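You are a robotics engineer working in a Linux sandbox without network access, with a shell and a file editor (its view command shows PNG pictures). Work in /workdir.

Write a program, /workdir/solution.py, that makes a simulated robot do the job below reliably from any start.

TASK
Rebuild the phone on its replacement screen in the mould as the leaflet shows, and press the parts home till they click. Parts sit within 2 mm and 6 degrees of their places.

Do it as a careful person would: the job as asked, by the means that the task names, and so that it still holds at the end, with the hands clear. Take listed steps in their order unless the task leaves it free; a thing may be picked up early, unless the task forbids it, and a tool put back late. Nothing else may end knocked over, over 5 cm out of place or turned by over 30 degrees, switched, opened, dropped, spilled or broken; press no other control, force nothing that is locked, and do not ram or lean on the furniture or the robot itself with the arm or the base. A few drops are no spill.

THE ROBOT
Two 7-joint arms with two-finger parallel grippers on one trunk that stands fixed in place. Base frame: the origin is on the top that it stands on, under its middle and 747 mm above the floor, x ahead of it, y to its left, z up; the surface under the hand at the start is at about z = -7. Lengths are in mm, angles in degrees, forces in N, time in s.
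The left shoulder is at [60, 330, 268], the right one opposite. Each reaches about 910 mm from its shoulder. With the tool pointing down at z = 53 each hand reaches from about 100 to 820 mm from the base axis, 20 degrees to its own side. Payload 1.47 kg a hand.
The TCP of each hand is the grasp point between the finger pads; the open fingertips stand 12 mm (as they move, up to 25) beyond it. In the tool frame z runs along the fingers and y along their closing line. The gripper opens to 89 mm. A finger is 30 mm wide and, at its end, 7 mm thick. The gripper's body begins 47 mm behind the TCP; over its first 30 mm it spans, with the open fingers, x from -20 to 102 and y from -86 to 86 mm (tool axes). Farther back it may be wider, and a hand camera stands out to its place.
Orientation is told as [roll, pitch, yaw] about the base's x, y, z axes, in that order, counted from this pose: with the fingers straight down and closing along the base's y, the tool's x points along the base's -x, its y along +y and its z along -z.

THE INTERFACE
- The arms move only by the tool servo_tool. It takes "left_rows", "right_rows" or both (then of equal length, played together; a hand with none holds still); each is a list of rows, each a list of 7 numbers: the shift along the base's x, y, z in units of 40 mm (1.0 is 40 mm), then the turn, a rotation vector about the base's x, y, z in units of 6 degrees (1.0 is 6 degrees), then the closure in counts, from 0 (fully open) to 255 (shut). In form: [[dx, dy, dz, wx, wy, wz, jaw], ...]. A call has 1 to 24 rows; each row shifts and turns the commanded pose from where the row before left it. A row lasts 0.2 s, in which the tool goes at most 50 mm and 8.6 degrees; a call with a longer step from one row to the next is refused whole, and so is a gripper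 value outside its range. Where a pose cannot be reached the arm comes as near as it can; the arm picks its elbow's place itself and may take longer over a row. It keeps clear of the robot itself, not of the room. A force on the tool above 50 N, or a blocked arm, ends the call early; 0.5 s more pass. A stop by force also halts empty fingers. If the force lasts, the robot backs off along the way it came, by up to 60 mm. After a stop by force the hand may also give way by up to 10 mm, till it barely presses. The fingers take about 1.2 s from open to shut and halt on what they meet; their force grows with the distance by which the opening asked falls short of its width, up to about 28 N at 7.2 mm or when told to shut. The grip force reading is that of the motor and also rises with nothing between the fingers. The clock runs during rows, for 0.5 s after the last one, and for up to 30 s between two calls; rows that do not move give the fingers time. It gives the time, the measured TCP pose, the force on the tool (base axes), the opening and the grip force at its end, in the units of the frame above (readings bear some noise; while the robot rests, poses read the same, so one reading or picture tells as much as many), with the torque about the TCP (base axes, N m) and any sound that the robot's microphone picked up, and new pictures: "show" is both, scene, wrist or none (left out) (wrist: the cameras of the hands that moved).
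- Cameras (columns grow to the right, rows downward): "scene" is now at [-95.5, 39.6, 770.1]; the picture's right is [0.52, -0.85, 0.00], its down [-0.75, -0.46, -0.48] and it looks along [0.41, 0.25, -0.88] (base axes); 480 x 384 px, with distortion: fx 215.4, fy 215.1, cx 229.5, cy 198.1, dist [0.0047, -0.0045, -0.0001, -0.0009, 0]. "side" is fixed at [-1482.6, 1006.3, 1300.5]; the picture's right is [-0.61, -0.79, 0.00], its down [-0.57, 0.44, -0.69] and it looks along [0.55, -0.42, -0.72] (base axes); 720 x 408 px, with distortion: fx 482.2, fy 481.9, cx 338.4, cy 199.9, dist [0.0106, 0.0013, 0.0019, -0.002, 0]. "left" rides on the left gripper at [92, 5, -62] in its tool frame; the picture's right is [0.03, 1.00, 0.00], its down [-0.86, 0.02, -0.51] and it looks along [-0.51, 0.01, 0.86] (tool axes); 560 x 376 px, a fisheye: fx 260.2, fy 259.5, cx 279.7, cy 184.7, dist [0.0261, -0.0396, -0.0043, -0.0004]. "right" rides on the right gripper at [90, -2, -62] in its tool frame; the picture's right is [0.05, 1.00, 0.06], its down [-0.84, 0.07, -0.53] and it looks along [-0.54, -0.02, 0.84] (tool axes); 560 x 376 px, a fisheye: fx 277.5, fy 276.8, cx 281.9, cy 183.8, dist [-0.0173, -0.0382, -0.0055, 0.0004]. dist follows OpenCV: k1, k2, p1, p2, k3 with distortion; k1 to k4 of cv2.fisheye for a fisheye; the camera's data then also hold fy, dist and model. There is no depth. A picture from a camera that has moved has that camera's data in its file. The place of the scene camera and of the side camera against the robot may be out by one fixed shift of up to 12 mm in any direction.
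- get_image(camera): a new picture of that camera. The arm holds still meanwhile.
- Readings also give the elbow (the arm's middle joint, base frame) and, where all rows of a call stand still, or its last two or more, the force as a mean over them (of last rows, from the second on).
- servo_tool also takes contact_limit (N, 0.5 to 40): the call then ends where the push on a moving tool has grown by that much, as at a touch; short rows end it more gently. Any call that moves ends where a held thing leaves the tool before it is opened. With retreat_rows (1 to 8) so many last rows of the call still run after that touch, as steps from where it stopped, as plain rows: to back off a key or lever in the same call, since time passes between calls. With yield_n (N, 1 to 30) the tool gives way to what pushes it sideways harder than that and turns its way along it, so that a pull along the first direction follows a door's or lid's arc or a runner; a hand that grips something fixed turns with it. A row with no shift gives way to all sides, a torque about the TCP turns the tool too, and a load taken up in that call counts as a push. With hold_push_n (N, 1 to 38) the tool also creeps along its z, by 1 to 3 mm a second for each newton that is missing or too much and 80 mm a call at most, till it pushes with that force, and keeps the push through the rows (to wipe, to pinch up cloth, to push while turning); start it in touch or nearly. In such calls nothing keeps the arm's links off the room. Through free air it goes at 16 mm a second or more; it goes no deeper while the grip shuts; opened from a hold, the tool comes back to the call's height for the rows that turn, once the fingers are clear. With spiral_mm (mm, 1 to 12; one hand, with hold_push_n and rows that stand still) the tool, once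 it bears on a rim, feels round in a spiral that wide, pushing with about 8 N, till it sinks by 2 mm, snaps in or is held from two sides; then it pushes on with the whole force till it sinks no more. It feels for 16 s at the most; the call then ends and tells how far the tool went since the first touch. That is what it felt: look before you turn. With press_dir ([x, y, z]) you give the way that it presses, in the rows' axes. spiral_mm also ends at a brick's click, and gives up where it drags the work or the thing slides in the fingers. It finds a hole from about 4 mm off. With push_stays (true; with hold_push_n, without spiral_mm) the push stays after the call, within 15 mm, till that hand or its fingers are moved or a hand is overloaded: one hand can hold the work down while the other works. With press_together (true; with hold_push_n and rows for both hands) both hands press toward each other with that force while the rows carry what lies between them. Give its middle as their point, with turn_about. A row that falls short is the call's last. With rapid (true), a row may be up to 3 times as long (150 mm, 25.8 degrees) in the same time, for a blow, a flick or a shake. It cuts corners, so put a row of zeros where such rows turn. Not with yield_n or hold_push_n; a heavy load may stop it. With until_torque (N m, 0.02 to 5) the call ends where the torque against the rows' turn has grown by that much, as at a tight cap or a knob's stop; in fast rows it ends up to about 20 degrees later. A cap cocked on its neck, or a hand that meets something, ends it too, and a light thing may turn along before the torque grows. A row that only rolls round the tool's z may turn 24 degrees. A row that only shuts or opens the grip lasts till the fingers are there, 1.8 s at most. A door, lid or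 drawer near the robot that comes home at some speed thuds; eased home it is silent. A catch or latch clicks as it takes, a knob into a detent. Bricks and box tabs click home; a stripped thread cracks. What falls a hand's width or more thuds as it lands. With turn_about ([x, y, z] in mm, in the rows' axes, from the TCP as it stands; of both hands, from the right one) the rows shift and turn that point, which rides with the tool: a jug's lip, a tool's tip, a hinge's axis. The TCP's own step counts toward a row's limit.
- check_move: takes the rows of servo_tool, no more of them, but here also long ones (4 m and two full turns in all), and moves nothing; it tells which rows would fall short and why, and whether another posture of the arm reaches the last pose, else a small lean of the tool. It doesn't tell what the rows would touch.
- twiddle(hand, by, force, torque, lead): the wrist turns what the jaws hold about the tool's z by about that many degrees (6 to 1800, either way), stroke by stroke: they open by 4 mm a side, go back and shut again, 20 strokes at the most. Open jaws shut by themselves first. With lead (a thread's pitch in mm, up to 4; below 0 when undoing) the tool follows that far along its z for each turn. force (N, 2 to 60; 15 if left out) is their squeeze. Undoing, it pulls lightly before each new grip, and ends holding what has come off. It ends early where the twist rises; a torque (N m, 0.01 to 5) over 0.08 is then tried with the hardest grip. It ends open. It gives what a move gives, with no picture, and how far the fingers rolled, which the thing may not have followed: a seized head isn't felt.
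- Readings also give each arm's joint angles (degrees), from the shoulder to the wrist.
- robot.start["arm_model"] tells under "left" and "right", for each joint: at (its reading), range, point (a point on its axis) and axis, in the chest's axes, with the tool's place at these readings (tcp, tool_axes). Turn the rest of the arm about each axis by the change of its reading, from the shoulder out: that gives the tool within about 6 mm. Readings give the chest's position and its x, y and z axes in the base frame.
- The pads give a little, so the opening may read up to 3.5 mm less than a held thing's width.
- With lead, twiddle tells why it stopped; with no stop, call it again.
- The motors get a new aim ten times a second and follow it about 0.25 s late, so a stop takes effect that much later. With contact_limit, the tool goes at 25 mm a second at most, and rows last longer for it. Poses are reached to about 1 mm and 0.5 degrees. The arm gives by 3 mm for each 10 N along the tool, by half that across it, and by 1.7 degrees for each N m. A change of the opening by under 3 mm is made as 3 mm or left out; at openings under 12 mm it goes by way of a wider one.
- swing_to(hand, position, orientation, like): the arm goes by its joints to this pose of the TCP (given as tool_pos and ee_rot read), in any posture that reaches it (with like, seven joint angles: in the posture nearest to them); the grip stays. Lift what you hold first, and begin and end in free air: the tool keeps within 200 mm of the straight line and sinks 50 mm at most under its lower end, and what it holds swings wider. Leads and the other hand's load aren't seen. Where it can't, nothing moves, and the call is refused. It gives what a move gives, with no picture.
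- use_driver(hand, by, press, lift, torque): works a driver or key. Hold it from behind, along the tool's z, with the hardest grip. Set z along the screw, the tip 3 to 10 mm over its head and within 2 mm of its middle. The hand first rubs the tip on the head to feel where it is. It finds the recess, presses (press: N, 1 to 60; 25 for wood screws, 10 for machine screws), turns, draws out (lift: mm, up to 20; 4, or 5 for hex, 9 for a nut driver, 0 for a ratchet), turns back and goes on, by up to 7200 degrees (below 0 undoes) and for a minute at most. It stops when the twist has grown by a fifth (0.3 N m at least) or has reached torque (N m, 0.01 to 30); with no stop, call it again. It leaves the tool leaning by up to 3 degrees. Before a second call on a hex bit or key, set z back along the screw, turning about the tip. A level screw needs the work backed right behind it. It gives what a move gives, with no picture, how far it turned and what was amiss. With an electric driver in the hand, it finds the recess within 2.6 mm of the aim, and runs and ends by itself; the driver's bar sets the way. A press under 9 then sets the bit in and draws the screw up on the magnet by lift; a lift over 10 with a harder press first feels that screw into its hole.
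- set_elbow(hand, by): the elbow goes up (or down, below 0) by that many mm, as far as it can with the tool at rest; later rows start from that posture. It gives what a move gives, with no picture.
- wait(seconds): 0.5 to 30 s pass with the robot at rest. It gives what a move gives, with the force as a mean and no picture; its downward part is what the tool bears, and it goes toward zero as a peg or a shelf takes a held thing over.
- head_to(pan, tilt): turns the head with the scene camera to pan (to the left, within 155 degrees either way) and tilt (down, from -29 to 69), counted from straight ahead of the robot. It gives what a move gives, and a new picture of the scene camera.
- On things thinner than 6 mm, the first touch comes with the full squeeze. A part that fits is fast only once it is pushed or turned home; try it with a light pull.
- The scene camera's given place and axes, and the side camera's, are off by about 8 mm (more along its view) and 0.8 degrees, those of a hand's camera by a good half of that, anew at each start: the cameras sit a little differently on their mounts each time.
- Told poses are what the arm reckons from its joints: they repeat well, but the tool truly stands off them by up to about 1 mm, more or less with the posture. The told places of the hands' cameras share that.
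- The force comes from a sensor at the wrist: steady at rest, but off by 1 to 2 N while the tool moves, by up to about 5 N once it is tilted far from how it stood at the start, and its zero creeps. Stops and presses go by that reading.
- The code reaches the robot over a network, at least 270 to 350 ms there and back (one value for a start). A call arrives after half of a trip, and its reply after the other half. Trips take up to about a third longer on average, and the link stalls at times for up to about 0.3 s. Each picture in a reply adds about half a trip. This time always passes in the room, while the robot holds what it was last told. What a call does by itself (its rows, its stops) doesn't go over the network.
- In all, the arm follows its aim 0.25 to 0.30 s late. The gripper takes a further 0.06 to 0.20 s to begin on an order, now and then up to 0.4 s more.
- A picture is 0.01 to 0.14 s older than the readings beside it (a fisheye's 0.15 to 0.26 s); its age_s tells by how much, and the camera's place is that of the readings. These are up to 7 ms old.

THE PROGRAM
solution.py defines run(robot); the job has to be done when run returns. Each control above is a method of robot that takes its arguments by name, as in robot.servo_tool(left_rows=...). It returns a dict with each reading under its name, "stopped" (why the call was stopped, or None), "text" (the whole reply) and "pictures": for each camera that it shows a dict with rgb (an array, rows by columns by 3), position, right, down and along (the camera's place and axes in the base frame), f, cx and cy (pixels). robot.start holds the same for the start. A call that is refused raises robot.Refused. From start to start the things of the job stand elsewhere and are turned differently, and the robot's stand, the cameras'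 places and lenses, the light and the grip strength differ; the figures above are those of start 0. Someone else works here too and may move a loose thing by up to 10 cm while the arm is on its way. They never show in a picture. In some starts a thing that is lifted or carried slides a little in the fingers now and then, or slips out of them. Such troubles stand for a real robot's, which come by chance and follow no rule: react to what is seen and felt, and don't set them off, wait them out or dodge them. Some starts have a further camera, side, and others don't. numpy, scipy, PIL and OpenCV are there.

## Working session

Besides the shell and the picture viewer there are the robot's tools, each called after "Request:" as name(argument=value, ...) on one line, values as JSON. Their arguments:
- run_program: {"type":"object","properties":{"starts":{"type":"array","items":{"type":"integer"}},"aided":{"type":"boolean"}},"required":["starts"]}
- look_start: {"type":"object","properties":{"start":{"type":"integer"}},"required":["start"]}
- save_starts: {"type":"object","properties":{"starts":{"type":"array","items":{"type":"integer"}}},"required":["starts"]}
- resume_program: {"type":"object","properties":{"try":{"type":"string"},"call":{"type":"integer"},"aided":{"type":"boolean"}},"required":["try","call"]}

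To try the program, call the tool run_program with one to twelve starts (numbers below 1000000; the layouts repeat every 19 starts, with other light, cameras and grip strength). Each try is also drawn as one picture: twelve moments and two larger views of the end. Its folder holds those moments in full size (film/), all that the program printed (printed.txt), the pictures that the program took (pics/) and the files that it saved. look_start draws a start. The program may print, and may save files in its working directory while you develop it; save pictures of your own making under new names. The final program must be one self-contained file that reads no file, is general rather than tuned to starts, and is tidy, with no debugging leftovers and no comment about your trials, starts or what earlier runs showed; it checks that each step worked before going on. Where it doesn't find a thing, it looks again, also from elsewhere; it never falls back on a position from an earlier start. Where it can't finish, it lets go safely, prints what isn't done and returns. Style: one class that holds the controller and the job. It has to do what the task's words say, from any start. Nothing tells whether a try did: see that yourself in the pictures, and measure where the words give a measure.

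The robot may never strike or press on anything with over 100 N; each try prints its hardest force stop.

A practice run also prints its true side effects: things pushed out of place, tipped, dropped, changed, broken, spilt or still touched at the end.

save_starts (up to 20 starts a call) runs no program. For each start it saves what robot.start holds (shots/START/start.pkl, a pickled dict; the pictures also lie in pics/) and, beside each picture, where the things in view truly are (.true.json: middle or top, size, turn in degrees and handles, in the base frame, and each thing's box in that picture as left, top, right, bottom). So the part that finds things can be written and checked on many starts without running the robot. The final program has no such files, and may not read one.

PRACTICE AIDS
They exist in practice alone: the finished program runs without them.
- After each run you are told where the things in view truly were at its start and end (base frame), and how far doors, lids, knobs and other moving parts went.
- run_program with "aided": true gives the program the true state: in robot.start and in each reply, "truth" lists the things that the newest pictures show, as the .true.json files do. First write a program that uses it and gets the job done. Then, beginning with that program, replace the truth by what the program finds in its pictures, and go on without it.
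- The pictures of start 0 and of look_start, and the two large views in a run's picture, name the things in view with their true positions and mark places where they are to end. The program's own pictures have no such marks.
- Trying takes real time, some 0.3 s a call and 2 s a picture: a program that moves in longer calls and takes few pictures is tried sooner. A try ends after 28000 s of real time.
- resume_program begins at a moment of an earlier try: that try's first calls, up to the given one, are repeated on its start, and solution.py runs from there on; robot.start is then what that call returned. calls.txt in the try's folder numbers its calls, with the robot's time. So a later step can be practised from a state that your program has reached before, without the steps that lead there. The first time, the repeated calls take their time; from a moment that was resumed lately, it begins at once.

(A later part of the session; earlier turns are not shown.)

```bash
cd /workdir && wc -l src/*.py && cat src/p6_job.py
```

```text
    12 src/p0_head.py
   122 src/p1_models.py
    64 src/p1b_consts.py
   149 src/p2_helpers.py
   335 src/p3_vision.py
   248 src/p4_motion.py
   346 src/p5_find.py
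   565 src/p6_job.py
  1841 total

    # ---- Planning a grip ----

    def fingertips(self, tool, opening, slack=0.0):
        """Points on the ends of both fingers, and within some slack round them."""
        reach, z = FINGER_WIDTH / 2 + slack / 4, -self.tip_length(opening)
        tip = lattice((-reach, opening / 2 + 0.3, z), (reach, opening / 2 + FINGER_END + slack, z), (21, 9, 1))
        return carry(tool, np.r_[tip, tip * (1, -1, 1)])

    def pad_edges(self, tool, width):
        """Points along both fingertips, just within the width that they close on."""
        reach, z = FINGER_WIDTH / 2, -self.tip_length(width)
        edge = np.linspace((-reach, width / 2 - 1.5, z), (reach, width / 2 - 1.5, z), 21)
        return carry(tool, np.r_[edge, edge * (1, -1, 1)])

    def overlap(self, points, model, pose):
        """How far each of some points would have to rise to be clear of a thing."""
        local = carry(np.linalg.inv(pose), points)[:, None] / self.scale
        low, high = model.boxes[:, 0], model.boxes[:, 1]
        over = ((local[..., :2] > low[:, :2]) & (local[..., :2] < high[:, :2])).all(-1)
        return np.max((high[:, 2] - local[..., 2]) * over, axis=1, initial=0.0) * self.scale

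    def neighbours(self, hand, name, points):
        """How far each of some points near a part would have to rise to be clear of the mould and the other parts."""
        place = self.places[name]
        things = [(self.model(other), pose) for other, pose in self.places.items()
                  if other != name and apart(pose[:3, 3], place[:3, 3]) < 130]
        things += [self.backdrop(hand, place)] if self.backdrop(hand, place) else []
        return np.max([np.zeros(len(points))] + [self.overlap(points, *thing) for thing in things], axis=0)

    def clutter(self, hand, name, points):
        """The same with the dark rests and their pale pedestals, as the last close pictures show them."""
        rises, pad = [self.neighbours(hand, name, points)], self.mould[hand][2, 3] + self.rest_rise

        def within(thing, pose, margin):
            local = carry(np.linalg.inv(levelled(pose)), points)[:, :2]
            return (np.abs(local) < self.model(thing).corners.max(0)[:2] * self.scale + margin).all(1)

        bare = ~within("mould", self.mould[hand], 3) & ~within(name, self.places[name], 1.5)
        at_stand = np.any([within(other, stand, 35) for other, stand in self.stands.items()], axis=0)
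        for level, where in ((TRAY, bare), (PEDESTAL, bare & at_stand)):
            for shot, pale in self.close_shots:
                seen = self.sample(shot, at_height(points[:, :2], pad + level)[None], 2)[0][0]
                darkest, palest = (25, pale + 12) if level == TRAY else (pale, 255)
                where = where & (np.ptp(seen, axis=1) < 15) & (darkest < seen[:, 1]) & (seen[:, 1] < palest)
            rises.append((pad + level - points[:, 2]) * where * bool(self.close_shots))
        return np.max(rises, axis=0)

    def fallen(self, hand, name):
        """Tells whether a part lies anywhere but level on a pedestal."""
        place = self.places[name]
        height = place[2, 3] - self.mould[hand][2, 3] + 2 * (name == "cover")  # The cover's rim hangs down.
        return bool(self.roll[name] or tilt_of(place) > 6 or abs(height - PEDESTAL) > 4.2)

    def overhangs(self, hand, name, tool, width):
        """Tells whether a small part is wider than its pedestal between the fingers, so that they can go deeper."""
        across = np.abs(turn([0, 0, yaw_of(tool) - self.row_heading])[:2, 1])
        pedestal = 0.8 * self.scale * np.ptp(self.model(name).corners, axis=0)[:2] @ across
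        return name in POCKETED and not self.fallen(hand, name) and pedestal < 0.96 * width

    def lies_thin(self, hand, name):
        """Tells whether a board or a sheet lies flat on the ground, too low for the pads."""
        return name in THIN and self.fallen(hand, name) and tilt_of(self.places[name]) < 4

    def floor_under(self, name):
        return carry(self.places[name], self.model(name).corners * self.scale)[:, 2].min()

    def release_pose(self, hand, name, grip, width):
        """The lowest pose that holds a part over its seat and touches nothing, and the part's fall from there.

        Where the hand has to lean, the part's low edge is set over its place and the rest falls flat.
        """
        seat, corners = self.seat(hand, name), self.model(name).corners * self.scale
        tool = self.leaned_in_reach(hand, seat @ grip)
        gaps = carry(tool @ np.linalg.inv(grip), corners) - carry(seat, corners)
        gaps = gaps[corners[:, 2] == 0]
        tool[:3, 3] -= gaps[gaps[:, 2].argmin()]
        lift = self.overlap(self.fingertips(tool, width, 2.5), *self.backdrop(hand, seat)).max()
        return raised(tool, lift), lift + np.ptp(gaps[:, 2]) / 2

    def grip_pose(self, name, grip, flip, shift, pitch, roll, pinch):
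        """The tool's pose in a part's axes for one of its grips, leaned so that both pads still hold it.

        In a pinch the low corners of the fingertips hold it instead.
        """
        yaw, x, y, width, depth = grip
        tips = pose_at((x * self.scale, y * self.scale, -depth), yaw + flip)
        if shift:
            tips = tips @ pose_at((shift + np.linalg.inv(tips)[0, 3], 0, 0))
        if pitch:
            way = np.sign(pitch)
            span = way * carry(np.linalg.inv(tips), self.model(name).corners * self.scale)[:, 0]
            sink = min(np.ptp(span), 12) / 2 * np.tan(np.radians(abs(pitch)))
            corner = (way * min(span.max() + 1, FINGER_WIDTH / 2), 0, -sink)
            if pinch:
                corner = (way * (span.mean() + 2), 0, depth)
            tips = tips @ pose_at(corner, axes=turn([0, pitch, 0])) @ pose_at((-way * FINGER_WIDTH / 2, 0, 0))
        sink = width / 2 * np.tan(np.radians(abs(roll)))
        return moved(tips, (0, 0, -sink, roll, 0, 0)) @ pose_at((0, 0, self.tip_length(width * self.scale)))

    def ways(self, hand, name):
        """The ways in which a hand can take a part to its seat, the best first."""
        place, seat, fallen = self.places[name], self.seat(hand, name), self.fallen(hand, name)
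        parking = self.parking(OTHER[hand], [place[:3, 3], seat[:3, 3]])[0]
        leans = sorted(product(range(-24, 25, 3), range(-9, 10, 3)), key=lambda lean: abs(lean[0]) + 2 * abs(lean[1]))
        shifts = (0, -9, 9, -13, 13, -17, 17)[:1 if not fallen else 5 if name in POCKETED else 7]
        styles = [(shift, False) for shift in shifts] + [(0, True)] * self.lies_thin(hand, name)
        grips = [grip for grip in GRIPS[name] if self.roll[name] != 90 or grip[0] == 0]
        found = []
        for (rank, grip), flip, (shift, pinch) in product(enumerate(grips), (0, 180), styles):
            width, least = grip[3] * self.scale, np.inf
            for pitch, roll in leans:
                effort = abs(pitch) / 12 + abs(roll) * (0.1 + width / 200)
                if effort + np.hypot(pitch, roll) / 5 > least + 1 or (pinch and (abs(pitch) < 12 or roll)):
                    continue
                hold, put = self.grip_pose(name, grip, flip, shift, pitch, roll, pinch), None
                for spin in range(0, 360, max(self.model(name).symmetry, 30 if fallen else 15)):
                    take = place @ pose_at((0, 0, 0), spin) @ hold
                    if self.strain(hand, take) == np.inf:
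                        continue
                    if put is None:
                        put, fall = self.release_pose(hand, name, hold, width)
                    ease = effort + self.strain(hand, take) + self.strain(hand, put)
                    least = min(least, ease)
                    if ease < min(least + 3, np.inf):
                        keys = [(name, rank, (yaw_of(take) + 15) % 180 // 30), (name, rank, hand, flip, shift, spin)]
                        risk = self.risk(hand, name, grip, take, pinch)
                        cost = ease + risk + fall / 2 + abs(shift) / 15 + 1.5 * sum(map(self.tried.count, keys))
                        found.append(SimpleNamespace(cost=cost + parking, risk=risk,
                                                     note=(rank, flip, shift, spin, pitch, roll, round(float(fall), 1), round(tilt_of(put))),  # DEV
                                                     keys=keys, grip=hold, take=take, put=put, width=width))
        return sorted(found, key=lambda way: way.cost)

    def risk(self, hand, name, grip, take, pinch):
        """What speaks against a grip: that the fingers are held up, so that they would ride over the part's edge."""
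        width, fallen = grip[3] * self.scale, self.fallen(hand, name)
        ground = self.floor_under(name) if fallen else -np.inf

        def rises(obstacles, points):
            heights = obstacles(hand, name, points)
            return np.sort(heights * (points[:, 2] + heights > ground + 1.3))

        tips, faces = self.fingertips(take, width, 5.0), self.pad_edges(take, width)
        held_up = max(rises(self.clutter, tips)[-4], rises(self.neighbours, np.r_[tips, faces])[-1],
                      ground - tips[:, 2].min(), 0)
        narrow = fallen and rises(self.neighbours, self.fingertips(take, width, 12.0))[-1] > held_up + 5
        depths = np.split(self.overlap(faces, self.model(name), self.places[name]) - held_up, 2)
        bite = min(np.percentile(depth[depth > 0], 70) if depth.max() > 0.5 else 0 for depth in depths)
        if name in THIN and self.roll[name]:
            bite = min(bite, 1.2)  # An overturned board slopes down to the ground on one side.
        bite += 1.5 * (pinch and bite > 0)
        crosswise = (grip != GRIPS[name][0] and not fallen) * (4 if name in THIN else 1)
        crosswise += name in POCKETED and not fallen and not self.overhangs(hand, name, take, width)
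        return 3 * max(2.7 - bite, 0) + width / 25 * (bite < 2.6) + 4 * (bite < 1.8) + crosswise + 2 * narrow

    def over(self, hand, tool, opening, height, load=((0, 0, 0),)):
        """A pose shifted up or down till the fingertips, and the corners of a load, are a height over the pad."""
        points = np.r_[self.fingertips(tool, opening), carry(tool, load)]
        return raised(tool, self.mould[hand][2, 3] + height - points[:, 2].min())

    def choose_way(self, hand, name):
        """The best way to take a part that the arm says it can go, if there is one."""
        for way in self.ways(hand, name)[:16]:
            start, end = (self.over(hand, pose, way.width, CARRY) for pose in (way.take, way.put))
            across = self.route(hand, end, 0, start)
            if self.can_go(hand, [start, way.take, start] + across[::len(across) // 10 + 1] + [end, way.put]):
                print("  way", hand, way.note, round(way.cost, 1), "risk", round(way.risk, 1), "r", round(self.polar(hand, way.take[:3, 3])[0]), round(self.polar(hand, way.put[:3, 3])[0]))  # DEV
                return way
            print("  no way", way.note)  # DEV
            self.tried.append(way.keys[1])
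        return None

    def rear_spot(self, name, place, bearing, aside):
        """The spot just behind the top edge of a part from which it can be pushed toward a bearing."""
        model = self.model(name)
        middle = place @ pose_at(model.boxes[0].mean(0) * (1, 1, 0) * self.scale, bearing - yaw_of(place))
        lane = lattice((-70, aside - FINGER_END, 0), (0, aside + FINGER_END, 0), (141, 7, 1))
        heights = self.overlap(carry(middle, lane), model, place)
        rear = np.argmin(lane[:, 0] * (heights > 0))
        return carry(middle, (lane[rear, 0] - 2.2, aside, heights[rear] - 1))

    def rested(self, hand, pose, spot, on_edge):
        """A pose leaned into reach, with the lowest corner or edge of the shut fingers on a spot."""
        for _ in range(4):
            pose = self.leaned_in_reach(hand, pose, 7.0)
            tilt = tilt_of(pose)
            if on_edge and tilt > 1.5:
                pose = pose @ pose_at((0, 0, 0), wrap(np.degrees(np.arctan2(pose[2, 1], pose[2, 0])), 180))
            tips = self.fingertips(pose, 0)
            lowest = tips[tips[:, 2] <= tips[:, 2].min() + min(0.03 * tilt, 0.3)].mean(0)
            pose[:3, 3] += (spot - lowest) * ((1, 1, 1) if tilt > 1.5 else (0, 0, 1))
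        return pose

    def resting_poses(self, hand, name, place, bearing=None):
        """The ways in which the shut fingers can rest on a part and on nothing else, the best first.

        A corner of theirs would tip a small part, so leaning fingers lay an edge across it. To push a part toward
        a bearing they may lean on its rear edge, like a wedge, instead of on its top.
        """
        yaw, x, y = PRESSES.get(name, (0, 0, 0))
        model, at_seat, found = self.model(name), self.at_seat(self.working, name), []
        top = carry(place, np.r_[model.boxes[0].mean(0)[:2], model.corners[:, 2].max()] * self.scale)
        styles = [(top, yaw_of(place) + yaw + 90 * quarter, 0 if at_seat else 18, quarter % 2) for quarter in range(4)]
        if bearing is not None:
            on_rest = abs(self.floor_under(name) - self.mould[hand][2, 3] - self.rest_rise - TRAY) < 2.5
            gain = 12 if on_rest else 4 if name in POCKETED or not at_seat else -1
            for aside in (0, -6, 6)[:3 if gain < 0 else 1]:
                rear, cost = self.rear_spot(name, place, bearing, aside), abs(aside) / 6 - gain
                styles += [(rear, bearing + 180, WEDGE, cost), (rear, bearing, -WEDGE, cost + 1)]
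        for number, (spot, heading, pitch, cost) in enumerate(styles):
            middle = carry(place, (x * self.scale, y * self.scale, 0)) if number in (0, 2) else spot
            key, wedge = (name, "rest", hand, number), number > 3
            pose = self.rested(hand, moved(pose_at(middle, heading), (0, 0, 0, 0, pitch, 0)), spot,
                               name in POCKETED and not pitch)
            rubbing = self.clutter(hand, name, self.fingertips(pose, 0, 0.5)).max()
            cost += self.strain(hand, pose) + 3 * min(rubbing, 6) + 15 * (wedge and tilt_of(pose) < WEDGE - 8)
            cost += 3 * self.tried.count(key) + 2 * self.tried.count((name, "nudge", wedge)) * (bearing is not None)
            found.append(SimpleNamespace(pose=pose, cost=cost, key=key, wedge=wedge))
        return sorted(found, key=lambda way: way.cost)

    def open_ground(self, hand, name):
        """A pose near a hemmed-in part to which it can be slid, with more room for the fingers."""
        place, corners = levelled(self.places[name]), self.model(name).corners * self.scale
        floor = raised(place, self.floor_under(name) + 2 - place[2, 3])
        body, room = (carry(floor, lattice(corners.min(0) - margin, corners.max(0) + margin, (15, 15, 1)) * (1, 1, 0))
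                      for margin in (0, 14))
< truncated lines 236-309 >
...force(hand), end=" ")  # DEV
        lifted, snagged = raised(self.tool(hand), 6), rest[2] - 1.8
        if self.play(hand, self.line(self.aim[hand], lifted, 3.0) + [lifted] * 2) and self.force(hand)[2] > snagged:
            self.jaws(hand, 0)
        print("lifted", self.opening(hand), (self.force(hand) - rest).round(1))  # DEV
        if self.jaw[hand] < 255 or self.force(hand)[2] < snagged or abs(self.opening(hand) - way.width) > 2.5:
            if self.opening(hand) > 3:
                down = raised(lifted, -6)
                self.play(hand, self.line(self.aim[hand], down, 1.5) + [down] * 2, contact_limit=7.0)
            self.let_go(hand)
            raise RuntimeError(f"the fingers missed the {name}")
        return moved(way.grip, slip * (1, 0, 1, 0, 1, 0))

    def bring(self, hand, name, grip, width):
        """Carries a part low over the work till it hangs over its seat, and takes a picture of it there."""
        put, held = self.release_pose(hand, name, grip, width)[0], np.linalg.inv(grip)
        load = carry(held, self.model(name).corners * self.scale)
        start, end, hover = (self.over(hand, pose, width, height, load)
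                             for pose, height in ((self.aim[hand], CARRY), (put, CARRY), (put, HOVER)))
        poses = self.line(self.aim[hand], start, 6.0) + [start]
        poses += self.crossing(hand, start, end, self.wrist_now(hand), 25.0) + [end] + self.line(end, hover, 4.0)
        arrived = self.play(hand, poses + [hover] * 4, show="wrist")
        reached = np.argmin([apart(pose[:3, 3], self.tool(hand)[:3, 3]) for pose in poses])
        self.trails[name] = [(pose @ held)[:3, 3] for pose in poses[reached::-1]]
        self.tried, self.attempts, self.misses[name], self.last_seen[name] = [], 0, [], len(self.album)
        if not arrived or self.opening(hand) < width - 4:
            del self.places[name]
            raise RuntimeError(f"the {name} did not get to the mould")
        self.places[name] = self.tool(hand) @ held
        self.trim(hand)
        return self.shot(hand)

    def lay_in(self, hand, name, shot, width):
        """Measures a held part and its seat in one picture, lowers the part and lets go of it."""
        guess = self.places[name]
        self.measure_phone(hand, [self.without(shot, name, guess)])
        shot.dimmest = 0.3
        along = np.abs(guess[:3, :3].T @ shot.tool[:3, :3])
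        match = self.settle_fit([shot], name, guess, (*(along @ (2.0, 0.3, 0.3)), 0.7), self.backdrop(hand, guess),
                                tilt=(along @ (1.0, 6.0, 0.0))[:2])
        # One picture cannot tell a small part's slight slide in the fingers from its height in them.
        slid = np.abs(between(guess, match.pose)[:3]).max() > (2.3 if name in POCKETED else 0.9)
        part = match.pose if match.likeness > (0.4 if slid else 1 if name in POCKETED else LIKE) else guess
        print("  held", round(match.likeness, 2), round(match.visible, 2), between(guess, match.pose).round(2), "phone", between(np.eye(4), self.phone).round(2)[[0, 1, 5]], end=" ")  # DEV
        self.record("held", name, [shot], guess=guess, pose=match.pose, likeness=match.likeness)  # DEV
        grip = np.linalg.inv(part) @ shot.tool
        fall = self.release_pose(hand, name, grip, width)[1]  # DEV
        goal = raised(self.release_pose(hand, name, grip, width)[0], 0.5)
        aim = goal.copy()
        for _ in range(5):
            above = raised(aim, max(3.0, self.aim[hand][2, 3] - aim[2, 3]))
            touched = self.feel(hand, above, 3.0) or self.feel(hand, aim, 1.5)
            error = self.tool(hand)[:2, 3] - goal[:2, 3]
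            if touched or np.linalg.norm(error) < 0.3:
                break
            aim[:2, 3] -= error / 2
        print("put", _, touched, (self.tool(hand) - goal)[:3, 3].round(2), "fall", round(fall, 1))  # DEV
        self.let_go(hand)
        self.places[name] = raised(self.seat(hand, name), TRAY - POST if self.roll[name] else 1.0)

    def let_go(self, hand):
        """Opens the fingers just enough to free what they hold, and lifts them clear."""
        self.jaws(hand, max(self.opening(hand) + 7, 14.0))
        self.lift_clear(hand)

    def lift_clear(self, hand):
        above = self.over(hand, self.aim[hand], self.opening(hand), CARRY + 9)
        if above[2, 3] > self.aim[hand][2, 3] and not self.play(hand, self.line(self.aim[hand], above, 6.0)):
            self.back_off(hand)

    def pushed(self, hand, pose, depth):
        """A pose aimed into the work, and a little toward the shoulder, as a loaded arm creeps outward."""
        inward = unit(self.shoulder(hand) - pose[:2, 3])
        return pose_at(np.r_[0.3 * inward, -1] * depth) @ pose

    def choose_rest(self, hand, name, ways, step=(0, 0)):
        """The best way to rest the fingers on a part that the arm says it can go, with a step aside and up again."""
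        for way in ways:
            above, aside = self.over(hand, way.pose, 0, CARRY + 9), pose_at((*step, 0))
            if way.cost < np.inf and self.can_go(hand, [above, way.pose, aside @ way.pose, aside @ above]):
                print("  rest", way.key[2:], round(way.cost, 1), end=" ")  # DEV
                self.tried.append(way.key)
                return way
            self.tried += [way.key] * 3
        raise RuntimeError(f"the {hand} hand cannot reach the {name}")

    def touch(self, hand, name, pose):
        """Sets the shut fingers on a part, and gives the force that they read in free air."""
        self.jaws(hand, 0)
        self.travel(hand, self.over(hand, pose, 0, CARRY + 2))
        rest = self.force(hand)
        if not (self.feel(hand, raised(pose, 6), 3.0) or self.feel(hand, raised(pose, -6))):
            raise RuntimeError(f"the fingers do not feel the {name}")
        self.spot = pose  # DEV
        print(" touch", round(tilt_of(pose)), round(self.tool(hand)[2, 3] - pose[2, 3], 2), end=" ")  # DEV
        if self.tool(hand)[2, 3] - pose[2, 3] > 5 + tilt_of(self.places[name]) / 4:
            raise RuntimeError(f"something is in the way of the {name}")
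        return rest

    def slide(self, hand, name, goal, beyond=0.0):
        """Slides a part to a pose, with the fingers resting on it and going on by some way beyond."""
        place = self.lying(hand, name)
        step = goal[:2, 3] - place[:2, 3]
        bearing, beyond = (np.degrees(np.arctan2(*step[::-1])), beyond) if np.linalg.norm(step) > 0.4 else (None, 0)
        way = self.choose_rest(hand, name, self.resting_poses(hand, name, place, bearing), step)
        self.touch(hand, name, way.pose)
        self.tried.remove(way.key)
        depth = 0 if way.wedge else SLIDE_DEPTH + min(self.tried.count((name, "nudge", False)), 2)
        self.tried.append((name, "nudge", way.wedge))
        start = self.pushed(hand, self.tool(hand), depth)
        if way.wedge:
            motion, beyond = pose_at((*step, 0)), max(beyond, 1.5)
        else:
            motion = levelled(goal) @ np.linalg.inv(levelled(place))
        end = pose_at((*beyond * unit(step), -motion[2, 3])) @ motion @ start
        self.play(hand, [start] * 2)
        self.play(hand, self.line(start, end, 1.5) + [end] * 2, contact_limit=8.0)
        print("slid", between(start, end).round(1)[[0, 1, 5]], between(start, self.tool(hand)).round(1)[[0, 1, 2, 5]], self.force(hand))  # DEV
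        self.lift_clear(hand)
        self.places[name] = goal.copy()

    def press(self, hand, name, limit):
        """Presses a part straight down, harder step by step, till it clicks or the force is at a limit."""
        way = self.choose_rest(hand, name, self.resting_poses(hand, name, self.seat(hand, name)))
        rest, touch = self.touch(hand, name, way.pose), self.tool(hand)
        self.tried.remove(way.key)
        for _ in range(16):
            push = self.force(hand) - rest
            if self.clicked or push[2] > limit:
                break
            step = float(np.clip((limit + 2 - push[2]) / 2.6, 1.0, 2.0))
            if not self.play(hand, [pose_at((*0.15 * push[:2], 0)) @ self.pushed(hand, self.aim[hand], step)] * 2):
                break
        print("pressed", (self.force(hand) - rest).round(), (self.tool(hand) - self.spot)[:3, 3].round(2), self.clicked)  # DEV
        if not self.clicked and name not in UNCLIPPED:
            self.wiggle(hand, touch)
        self.play(hand, self.line(self.aim[hand], raised(touch, 2), 3.0))
        self.lift_clear(hand)

    def wiggle(self, hand, touch):
        """Eases a press off in small circles, so that a part that has caught on an edge slips in."""
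        poses = self.line(self.aim[hand], touch, 0.5)[4:]
        self.play(hand, [pose_at(turn([0, 0, 45 * k]) @ (0.5 + 0.13 * (touch - pose)[2, 3], 0, 0)) @ pose
                         for k, pose in enumerate(poses)])
        print("  wiggled", self.clicked)  # DEV

    def recover(self, hand):
        """Sets down whatever a hand still holds, and lifts the hand clear."""
        if self.jaw[hand] == 255 and self.opening(hand) > 3:
            if self.force(hand)[2] < 4:
                ground = self.over(hand, self.aim[hand], self.opening(hand), MAT)
                self.play(hand, self.line(self.aim[hand], ground, 2.0), contact_limit=2.0)
            self.let_go(hand)
        self.lift_clear(hand)

    # ---- The job ----

    def hand_for(self, name):
        """The hand that is best placed for the next thing to do with a part."""
        def cost(hand):
            if self.at_seat(self.working, name):
                effort = self.resting_poses(hand, name, self.seat(hand, name))[0].cost
            else:
                effort = min((way.cost for way in self.ways(hand, name)), default=np.inf)
            return effort + 1.5 * (hand != self.working), self.polar(hand, self.places[name][:3, 3])[0]
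        return min(HANDS, key=cost)

    def fetch(self, hand, name, sure):
        """Lays a part in its seat or, where the fingers cannot get round it, slides it into the open first."""
        self.clicked, self.attempts = False, self.attempts + 1
        if self.attempts % 5 == 0 and (self.roll[name] or not sure):
            self.misses[name].append(self.places.pop(name)[:3, 3])
            return "looked"
        way = self.choose_way(hand, name)
        hemmed_in = not way or way.risk > 10 or self.attempts % 4 == 0
        if hemmed_in and self.fallen(hand, name) and not self.at_seat(hand, name):
            self.slide(hand, name, self.open_ground(hand, name))
            self.tried = [key for key in self.tried if key[1] == "slide"]
            return "slid"
        if not way:
            raise RuntimeError(f"the {hand} hand cannot take the {name} to its seat")
        grip = self.pick(hand, name, way)
        self.lay_in(hand, name, self.bring(hand, name, grip, way.width), way.width)
        return "laid in"

    def advance(self, name, steps):
        """Looks at a part and does the next thing that it needs after some steps. Gives the name of that step."""
        if name not in self.places:
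            self.look_round(name)
        self.close_shots = []
        hand = self.hand_for(name)
        if steps == ["none"]:
            self.overview(*self.on_table(self.places[name][:3, 3])[:2] * 0.55, hand)
        credit = self.locate(hand, name)
        if not credit:
            return "looked"
        if not self.at_seat(hand, name):
            return self.fetch(hand, name, credit > SURE)
        offset = self.offset(hand, name)
        print("  offset", offset.round(2), "phone", between(np.eye(4), self.phone).round(2)[[0, 1, 5]])  # DEV
        shift = np.hypot(*offset[:2]) + abs(np.radians(offset[5])) * np.abs(self.model(name).corners).max() / 2
        flat = offset[2] < (1.0 if name in UNCLIPPED else 2.3) and np.hypot(*offset[3:5]) < 5
        presses = steps[-2:].count("pressed") * (steps[-1] == "pressed")
        if self.clicked or (presses and name in UNCLIPPED and flat and shift < 1.3):
            return "home"
        stuck = set(steps[-7:]) <= {"nudged", "pressed", "failed"} and not flat
        if stuck and len(steps) % 3 == 0 and name not in POCKETED:
            return self.fetch(hand, name, True)
        if shift > (1.1, 0.6, 0.0)[presses] or abs(offset[5]) > 5 + 3 * (steps[-3:] == ["nudged"] * 3):
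            beyond = 0.3 + 1.5 * (name in POCKETED and not flat) + 0.7 * steps[-3:].count("nudged")
            self.slide(hand, name, raised(self.seat(hand, name), 1.0), beyond)
            return "nudged"
        self.press(hand, name, LIGHT_PRESS if name in UNCLIPPED else FULL_PRESS)
        return "pressed"

    def install(self, name, last_step="none"):
        """Works on one part till it is heard to click, or seen to lie flat, in its place."""
        steps, self.clicked, self.tried, self.attempts = [last_step], False, [], 0
        print("==", name, self.reading["clock"])  # DEV
        while steps[-1] != "home":
            if len(steps) > 30:
                raise RuntimeError(f"the {name} would not go home")
            try:
                steps.append(self.advance(name, steps))
            except SETBACKS as setback:
                print(f"Trying again: {setback}.")
                self.recover(self.working)
                steps.append("failed")
        self.seated.append(name)
        del self.places[name]

    def check_loose_parts(self):
        """Sees that the small parts without a clip still lie in their pockets."""
        for name in sorted(set(UNCLIPPED) & set(POCKETED)):
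            self.seated.remove(name)
            self.places[name] = self.seat(self.working, name)
            self.install(name, "pressed")

    def build(self):
        try:
            for hand in HANDS:
                self.park(hand)
            self.find_mould()
            for hand in sorted(HANDS, key=lambda hand: abs(self.polar(hand, self.mould[hand][:3, 3])[0] - 450)):
                self.calibrate(hand)
                if np.allclose(self.mount[OTHER[hand]], np.eye(4)):
                    self.mould[OTHER[hand]], self.scales[OTHER[hand]] = self.mould[hand].copy(), self.scale
            self.survey()
            for name in ORDER[:-1]:
                self.install(name)
            self.check_loose_parts()
            self.install(ORDER[-1])
        except (*SETBACKS, LookupError, self.robot.Refused) as setback:
            print(f"Stopped: {setback}. Not done: {', '.join(name for name in ORDER if name not in self.seated)}.")
            if self.mould:
                self.recover(self.working)
        self.park(self.working)
        print("END", self.reading["clock"], len(self.seated))  # DEV


def run(robot):
    np.set_printoptions(suppress=True, linewidth=200, legacy="1.25")  # DEV
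    import builtins; log = open("log.txt", "w", buffering=1)  # DEV
    def tee(*a, **k): builtins.print(*a, **k, file=log); str(a[0]).startswith(("Trying", "Stopped", "!!!", "END")) and builtins.print(*a)  # DEV
    globals()["print"] = tee  # DEV
    PhoneBuilder(robot).build()
```

```bash
cd /workdir && cat src/p5_find.py
```

```text
    # ---- Finding things ----

    def record(self, tag, name, shots, **more):  # DEV
        import pickle  # DEV
        hand = shots[0].camera  # DEV
        self.records.append(dict(tag=tag, name=name, hand=hand, mount=self.mount[hand].copy(), scale=self.scale, gain=self.gain[hand].copy(), clock=self.reading["clock"], mould=self.mould.get(hand), phone=self.phone.copy(), seated=list(self.seated), truth=self.reading.get("truth"),  # DEV
                                 shots=[dict(lens={k: v for k, v in s.lens.items() if k != "rgb"}, tool=s.tool, opening=s.opening, total=int(s.lens["rgb"].sum())) for s in shots], **more))  # DEV
        pickle.dump(self.records, open("records.pkl", "wb"))  # DEV

    def view_pose(self, hand, target, wrist, height=55.0, offset=35.0):
        """A pose as near over a place as the arm gets, with the camera on the side that an angle of the wrist gives."""
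        distance, bearing = self.polar(hand, target)
        yaw, z = bearing + 180 + wrist, max(target[2] + height, self.mould[hand][2, 3] + 48)
        position = self.around(hand, max(distance, NEAREST), bearing, z) + turn([0, 0, yaw]) @ (offset, 0, 0)
        for arm, nearest, farthest in ((OTHER[hand], NEAREST_OTHER + 25, np.inf), (hand, NEAREST + 5, FARTHEST - 35)):
            distance, bearing = self.polar(arm, position)
            position = self.around(arm, np.clip(distance, nearest, farthest), bearing, z)
        return pose_at(position, yaw)

    def view(self, hand, target, wrist, height=55.0, offset=35.0):
        """A picture of a place from a height, which is kept in the album."""
        shot = self.look(hand, self.view_pose(hand, target, wrist, height, offset))
        self.album.append(SimpleNamespace(hand=hand, picture=shot.lens, tool=shot.tool, opening=shot.opening,
                                          centre=np.array(target), radius=45 + 0.7 * height, handled=[]))
        return shot

    def two_views(self, hand, target):
        """Pictures of a place from two sides, from which the fingers hide it least."""
        def behind_fingers(wrist):
            x, y, _ = carry(np.linalg.inv(self.view_pose(hand, target, wrist)), target)
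            return max(x - max(abs(y) - 25, 0), 0)

        side = 1 if self.wrist_now(hand) > 0 else -1
        return [self.view(hand, target, min(way * np.array([80, 55, 105, 30, 130]), key=behind_fingers))
                for way in (side, -side)]

    def nearer_hand(self, place):
        return min(HANDS, key=lambda hand: self.polar(hand, place)[0])

    def find_mould(self):
        """Finds the mould roughly with the head camera, turning the head and the arms aside if need be."""
        picture = self.robot.start["pictures"]["scene"]
        for pan, bearing in ((0, 10), (35, -20), (-35, 40), (0, 60), (None, None)):
            shot = self.make_shot("scene", picture)
            for peak in self.search(shot, "mould", np.array([280, 0, 15.0]), 520, 6):
                match = self.fit([shot], self.model("mould"), peak.pose, (20, 20, 0.01, 0.01, 0.01, 10), (1, 1))
                print("scene", match.pose[:3, 3].round(), round(yaw_of(match.pose)), round(match.likeness, 2))  # DEV
                if match.likeness > VERY_LIKE:
                    self.mould = {hand: match.pose.copy() for hand in HANDS}
                    return
            if pan is not None:
                for hand in HANDS:
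                    self.park(hand, SIDE[hand] * bearing)
                picture = self.note(self.robot.head_to(pan=pan, tilt=62))["pictures"]["scene"]
        raise RuntimeError("the mould was not found")

    def calibrate(self, hand):
        """Measures the mould, its size and the place of a hand's camera together, from all round and by touch."""
        model, centre = self.model("mould"), self.mould[hand][:3, 3].copy()
        self.make_room(hand, [centre])
        self.jaws(hand, FULL_OPENING)
        side = 1 if self.wrist_now(hand) > 0 else -1
        shots = [self.view(hand, centre, side * wrist, height, offset) for wrist, height, offset in
                 ((135, 110, 10), (85, 60, 30), (30, 130, 20), (-30, 60, 10), (-85, 100, 35), (-135, 60, 10))]
        self.mount[hand] = np.eye(4)
        sightings = []
        for shot in shots:
            guesses = [self.mould[hand]] + [peak.pose for peak in self.search(shot, "mould", centre, 60, 2)]
            match = max((self.fit([shot], model, guess, (10, 10, 10, 0.01, 0.01, 8), (6, 3)) for guess in guesses),
                        key=lambda match: match.likeness)
            sightings += [(shot.told[:3, :3], match.pose)] * (match.likeness > LIKE)
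            print(round(match.likeness, 2), end=" ")  # DEV
        if len(sightings) < 2:
            raise RuntimeError(f"the {hand} hand does not see the mould")
        table = np.vstack([np.c_[np.eye(3), -axes] for axes, _ in sightings] + [0.1 * np.eye(3, 6, 3)])
        places = np.concatenate([pose[:3, 3] for _, pose in sightings] + [np.zeros(3)])
        centre, shift = np.linalg.lstsq(table, places, rcond=None)[0].reshape(2, 3)
        self.mount[hand] = pose_at(shift)
        match = SimpleNamespace(pose=pose_at(centre, yaw_of(sum(pose for _, pose in sightings))))
        for levels in ((6, 4, 2), (1,)):
            match = self.fit(shots, model, match.pose, (12, 12, 12, 0.01, 0.01, 5), levels, calibrate=True, resize=True)
            for shot in shots:
                shot.clear = self.clear_pixels(shot)
        if match.likeness < LIKE:
            raise RuntimeError(f"the {hand} hand does not see the mould")
        self.mould[hand] = match.pose
        self.gain[hand] *= match.gain
        error = self.pad_height(hand) - match.pose[2, 3]
        self.mould[hand] = raised(match.pose, error)
        self.mount[hand][:3, 3] += shots[0].told[2, :3] * error
        print(self.mould[hand][:3, 3].round(2), round(yaw_of(match.pose), 2), between(np.eye(4), self.mount[hand]).round(2), round(self.scale, 4), round(match.likeness, 2))  # DEV
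        self.record("cal", "mould", shots, pose=self.mould[hand])  # DEV

    def pad_height(self, hand):
        """Feels how high the mould's pad is, or its plate where the pad is too near an arm's base."""
        spots = [(self.leaned_in_reach(hand, self.mould[hand] @ pose_at((0, y * self.scale, 50), yaw)), level)
                 for y, level in ((0, 0.0), (40, PLATE), (-40, PLATE)) for yaw in (0, 180)]
        above, level = min(spots, key=lambda spot: self.strain(hand, spot[0]) - spot[1] / 20)
        self.jaws(hand, 0)
        self.travel(hand, above)
        above = self.aim[hand]
        if not self.feel(hand, raised(above, level - 42), 2.0):
            raise RuntimeError(f"the {hand} hand does not feel the mould")
        self.play(hand, [raised(self.tool(hand), 4)] * 3)
        self.feel(hand, raised(self.aim[hand], -9), 0.7)
        height = self.fingertips(self.tool(hand), 0)[:, 2].min() - level * self.scale
        self.travel(hand, above)
        return height

    def overview(self, x, y, hand=None):
        """A picture from high over a spot on the table."""
        centre = carry(self.mould[self.working], (x, y, PEDESTAL))
        hand = hand or self.nearer_hand(centre)
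        self.make_room(hand, [centre])
        self.jaws(hand, FULL_OPENING)
        wrist = 0 if self.polar(hand, centre)[0] < 250 else self.wrist_now(hand).clip(-80, 80)
        return self.view(hand, centre, wrist, 170, -10)

    def in_row(self, name, pose, heading):
        """How well, from 0 to 1, a place for one of the small parts lines up with the others along a heading."""
        others = [stand[:3, 3] for other, stand in self.stands.items() if other not in (name, *SHELLS)]
        along, across, _ = np.abs((np.reshape(others, (-1, 3)) - pose[:3, 3]) @ turn([0, 0, heading])).T
        return min(np.sum(np.clip(1.2 - across / 15, 0, 1) * (along < 220)) / 2.5, 1) * (name not in SHELLS)

    def survey(self):
        """Looks over the rests on both sides of the mould, and notes where each part lies."""
        peaks = {name: [] for name in ORDER}

        def best(name):
            return max((peak.score for peak in peaks[name]), default=0)

        for x, y in ((-370, 0), (-200, 0), (200, 0), (370, 0), (340, -70), (210, -70), (-210, -70), (-340, -70)):
            if y and min(map(best, ORDER)) > 0.7:
                break
            shot, page = self.overview(x, y), self.album[-1]
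            self.record("survey", None, [shot], centre=page.centre)  # DEV
            for name in ORDER:
                if best(name) < 0.88:
                    peaks[name] += self.search(shot, name, page.centre, page.radius, 3)
        self.note_stands({name: found for name, found in peaks.items() if best(name) > 0.4})
        print("survey", self.row_heading, {n: (round(best(n), 2), *self.places[n][:2, 3].round().astype(int).tolist(), round(yaw_of(self.places[n]))) for n in self.places})  # DEV

    def note_stands(self, peaks):
        """Chooses a place for each part among those that look like it; the small parts stand in rows."""
        self.stands = {name: max(found, key=lambda peak: peak.score).pose for name, found in peaks.items()}
        votes = [sum(self.in_row(*stand, heading) for stand in self.stands.items()) for heading in range(180)]
        self.row_heading = np.argmax(sum(np.roll(votes, step) for step in range(-4, 5)))
        for name, found in peaks.items():
            place = max(found, key=lambda peak: peak.score + 0.2 * self.in_row(name, peak.pose, self.row_heading)).pose
            self.places[name] = self.stands[name] = place
            self.trails[name], self.last_seen[name] = [place[:3, 3]], len(self.album)

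    def backdrop(self, hand, pose):
        """What lies under a part that is at the mould."""
        if np.linalg.norm(pose[:3, 3] - self.mould[hand][:3, 3]) < 150:
            return self.model("mould", *self.seated), self.mould[hand] @ self.phone
        return None

    def seat(self, hand, name):
        """Where a part is let go: in its place or, unless it lies the right way up, where it will tip over."""
        phone = self.mould[hand] @ self.phone
        if not self.roll[name]:
            return phone @ pose_at(np.multiply(SEATS[name], self.scale))
        if self.roll[name] == 90:
            return phone @ pose_at((0, 0, PHONE), axes=turn([0, -TOPPLE, 0]))
        brinks = [self.mould[hand] @ pose_at(np.r_[np.multiply(BRINK, sides), POST + 0.5] * self.scale, 90)
                  for sides in ((-1, -1), (1, -1), (-1, 1), (1, 1))]
        return max(brinks, key=lambda brink: min(240, *(self.polar(arm, brink[:3, 3])[0] for arm in HANDS)))

    def each_way_up(self, name):
        """Sets a part's model on each of the faces in turn that the part may have landed on."""
        for self.roll[name] in ROLLS.get(name, (0,)) if self.carried[name] or self.misses[name] else (0,):
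            yield self.model(name)

    def shows_colour(self, shots, name, pose):
        """Tells whether the middle of a small part is coloured, as it is on the top alone."""
        top = self.model(name).corners[:, 2].max()
        points = carry(pose, lattice((-1, -1, top), (1, 1, top), (3, 3, 1)))[None]
        return any(np.ptp(self.sample(shot, points)[0].mean((0, 1))) > 22 for shot in shots)

    def measure_phone(self, hand, shots):
        """Measures the mould anew, and where the phone lies in its play."""
        built = self.model("mould", *self.seated)
        whole = self.fit(shots, built, self.mould[hand], (1, 1, 0.3, 0.01, 0.01, 0.5), (3, 2))
        if whole.likeness < LIKE:
            print("   mould unlike", round(whole.likeness, 2))  # DEV
            return
        self.mould[hand] = whole.pose
        if "frame" in self.seated and len(shots) > 1:
            phone = self.fit(shots, self.model(*self.seated), whole.pose @ self.phone,
                             (0.7, 0.7, 0.01, 0.01, 0.01, 0.7), (2, 1), (self.model("mould"), whole.pose))
            if phone.visible > 0.4 and phone.likeness > LIKE:
                self.phone = np.linalg.inv(whole.pose) @ phone.pose

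    def settle_fit(self, shots, name, guess, spread, backdrop, tilt=(12, 12)):
        """Fits a part at the slope of a guess, or at another slope where that matches clearly better."""
        model = self.model(name)
        levels = (3, 2, 1) if np.ptp(model.corners[:, :2], axis=0).min() > 15 else (2, 1)
        level = self.fit(shots, model, guess, (*spread[:3], 0.01, 0.01, spread[3]), levels, backdrop)
        sloping = self.fit(shots, model, guess, (*spread[:3], *tilt, spread[3]), (2, 1), backdrop, start=level.pose)
        return sloping if sloping.likeness > level.likeness + 0.02 else level

    def headings(self, name, pose):
        """A pose found from above, and its reverse for a part on its side, which looks the same both ways."""
        return [pose, pose @ pose_at((0, 0, 0), 180)][:1 + (self.roll[name] == 90)]

    def pick_out(self, shots, name, guess, backdrop):
        """Matches of a part anywhere near a guess in two pictures, at any height."""
        model, matches, coarse = self.model(name), [], 2 if name in POCKETED else 3
        pad = self.mould[shots[0].camera][2, 3]
        for shot, other in (shots, shots[::-1]):
            eye = self.eye(shot)[:3, 3]
            for peak in self.search(shot, name, guess[:3, 3], 30, 2):
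                ray = peak.pose[:3, 3] - eye
                poses = [pose_at(eye + ray * (pad + z - eye[2]) / ray[2], yaw_of(heading))
                         for z in np.arange(MAT, HOVER, 3.0) for heading in self.headings(name, peak.pose)]
                pose = max(poses, key=lambda pose: self.compare(other, model, pose, coarse).likeness)
                matches.append(self.settle_fit(shots, name, pose, (4, 4, 4, 12), backdrop))
        return matches

    def pale_level(self, shot, centre):
        """The brightness that parts a rest's dark top from its pale pedestals, round a place in a picture."""
        seen, clear = self.sample(shot, centre + lattice((-40, -40, 0), (40, 40, 0), (21, 21, 1))[None], 2)
        greys = seen[(clear > 0) & (np.ptp(seen, axis=-1) < 15), 1]
        return 1.45 * np.clip(np.percentile(np.r_[greys, 50], 40), 50, 80) + 5

    def least_credit(self, hand, name):
        """How well a match has to fit; more is asked of the first sight of a part, above all off the pedestals."""
        if self.carried[name] or name in SHELLS:
            return LIKE
        return max(SURE + 0.12 * self.fallen(hand, name) - 0.03 * len(self.misses[name]), LIKE)

    def locate(self, hand, name):
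        """Measures a part from close by. Gives its likeness, or 0 unless it is about where it was thought to be."""
        laid_in, last, roll = self.at_seat(hand, name), self.places.pop(name), self.roll[name]
        guess, middle = levelled(last), last[:3, 3]
        self.make_room(hand, [middle, self.mould[hand][:3, 3]])
        shots = self.two_views(hand, middle)
        self.close_shots = [(shot, self.pale_level(shot, middle)) for shot in shots]
        if self.backdrop(hand, guess):
            self.measure_phone(hand, [self.without(shot, name, guess) for shot in shots])
        backdrop, matches = self.backdrop(hand, guess), []
        for model in self.each_way_up(name):
            body = model.boxes[0].mean(0) * (1, 1, 0) * self.scale
            guesses = [guess, guess @ pose_at(body, model.symmetry / 2) @ pose_at(-body)] + [last] * (tilt_of(last) > 6)
            matches += [self.settle_fit(shots, name, pose, (4, 4, 4, 15), backdrop) for pose in guesses]
        if max(match.credit - 0.15 * bool(match.roll) for match in matches) < VERY_LIKE:
            matches += [match for _ in self.each_way_up(name) for match in self.pick_out(shots, name, guess, backdrop)]
        for match in matches:
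            self.roll[name] = match.roll
            match.credit -= self.look_alike(name, match.pose)
            if match.credit > LIKE and name in POCKETED and match.roll != 90:
                match.credit -= 0.25 * (self.shows_colour(shots, name, match.pose) == bool(match.roll))
            if match.credit > LIKE and match.roll:
                match.credit -= self.seen_before(hand, name, match)
            askew = laid_in and abs(wrap(yaw_of(match.pose) - yaw_of(guess), self.model(name).symmetry)) > 25
            match.score = match.credit - apart(match.pose[:3, 3], middle) / 300 - 0.05 * bool(match.roll) - 0.15 * askew
        best = max(matches, key=lambda match: match.score)
        print(" locate", name, hand, best.roll or "", {r: round(max(m.credit for m in matches if m.roll == r), 2) for r in {m.roll for m in matches}}, len(matches), "off guess", between(guess, best.pose).round(1), "z", round(best.pose[2, 3] - self.mould[hand][2, 3], 2))  # DEV
        self.record("locate", name, shots, guess=guess, pose=best.pose, likeness=best.likeness, roll=best.roll)  # DEV
        self.roll[name], self.matches = best.roll, matches  # DEV
        self.places[name], self.roll[name] = best.pose, best.roll
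        if best.credit < self.least_credit(hand, name):
            self.misses[name].append(middle)
            self.places[name], self.roll[name] = last, roll
            if len(self.misses[name]) > 1:
                del self.places[name]
            return 0.0
        self.carried[name] |= self.fallen(hand, name)
        if not self.carried[name]:
            self.stands[name] = best.pose
            self.rest_rise = (best.pose[2, 3] - self.mould[hand][2, 3] - PEDESTAL) * (name not in SHELLS)
        for page in self.album:
            page.handled.append((name, best.pose))
        return best.credit * (apart(best.pose[:3, 3], middle) < 25)

    def old_shot(self, page):
        """The picture on a page of the album, less the parts that have been handled since."""
        shot = self.make_shot(page.hand, page.picture, page.tool, page.opening)
        for name, pose in page.handled:
            shot = self.without(shot, name, pose, 2.5)
        return shot

    def look_alike(self, name, pose):
        """What speaks against a match at a bare pedestal or sunk in an empty pocket, as these look like parts."""
        if any(self.carried[other] and apart(stand[:3, 3], pose[:3, 3]) < 8 for other, stand in self.stands.items()):
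            return (0.4 if self.roll[name] else 0.2) * (name not in SHELLS)
        x, y, z = self.on_table(pose[:3, 3])
        return 0.4 * bool(self.roll[name] and abs(x) < 60 and abs(y) < 28 and z < SEATS["battery"][2] - 0.7)

    def seen_before(self, hand, name, match, earlier=None):
        """What speaks against a match for a lost part: that the same was there to be seen before the loss."""
        middle = match.pose[:3, 3]
        pages = [page for page in self.album[:self.last_seen[name]] if apart(page.centre, middle) < page.radius]
        if not (self.carried[name] or match.roll) or not (earlier or pages):
            return 0.0
        before = self.fit([earlier or self.old_shot(pages[-1])], self.model(name), match.pose,
                          (2, 2, 0.01, 0.01, 0.01, 3), (2, 1), self.backdrop(hand, match.pose))
        return max(before.likeness * np.sqrt(before.visible) - match.likeness + 0.35, 0)

    def second_looks(self, name):
        """Pictures of where a lost part may be, each with its page and, if there is one, the same view before."""
        pages = self.album[:self.last_seen[name]]
        numbers = []
        for point in self.trails[name]:
            numbers += [k for k, page in enumerate(pages) if apart(page.centre, point) < page.radius - 10][:-3:-1]
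        numbers += [k for k, page in enumerate(pages) if page.radius > 150][:4]
        for page in (pages[k] for k in dict.fromkeys(numbers)):
            self.make_room(page.hand, [page.centre])
            self.jaws(page.hand, np.clip(page.opening, 0, FULL_OPENING))
            yield self.look(page.hand, page.tool), page, self.old_shot(page)
        for x, y in product(range(-450, 451, 150), (-90, 60)):
            yield self.overview(x, y), self.album[-1], None

    def sightings(self, name, shot, page, earlier):
        """Where a picture seems to show a lost part: a score, a pose and a roll for each place."""
        mould = self.mould[page.hand][:3, 3]
        for model in self.each_way_up(name):
            peaks = self.search(shot, name, np.r_[page.centre[:2], mould[2] + TRAY], page.radius, 4, earlier)
            if apart(page.centre, mould) < page.radius + 40:
                peaks += self.search(shot, name, mould + (0, 0, PHONE), 70, 2, earlier)
            for peak in peaks:
                match = max((self.settle_fit([shot], name, pose, (4, 4, 4, 12), self.backdrop(page.hand, pose))
                             for pose in self.headings(name, peak.pose)), key=lambda match: match.credit)
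                doubts = bool(model.roll) + 2 * sum(apart(miss, match.pose[:3, 3]) < 20 for miss in self.misses[name])
                astray = min((apart(point, match.pose[:3, 3]) for point in self.trails[name]), default=0)
                score = match.credit + peak.bonus - 0.1 * doubts - min(astray / 1000, 0.2)
                if not self.carried[name] and match.credit > LIKE:
                    score += 0.3 * self.in_row(name, match.pose, self.row_heading)
                if score > 0.3:
                    score -= self.look_alike(name, match.pose) + self.seen_before(page.hand, name, match, earlier)
                    yield score, match.pose, model.roll

    def look_round(self, name):
        """Looks for a lost part back along its way and then all over the mat, less choosy with each picture."""
        best = (0.3, None, 0)
        for count, (shot, page, earlier) in enumerate(self.second_looks(name)):
            best = max([best, *self.sightings(name, shot, page, earlier)], key=lambda sighting: sighting[0])
            self.record("again", name, [shot] + [earlier] * bool(earlier), centre=page.centre, radius=page.radius, pose=best[1], handled=list(page.handled))  # DEV
            if best[0] > 0.97 - 0.02 * count:
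                break
        if best[1] is None:
            raise LookupError(f"the {name} was not found")
        print("   sighting", count, round(best[0], 2), best[1][:3, 3].round(), best[2])  # DEV
        self.places[name], self.roll[name] = best[1:]
```

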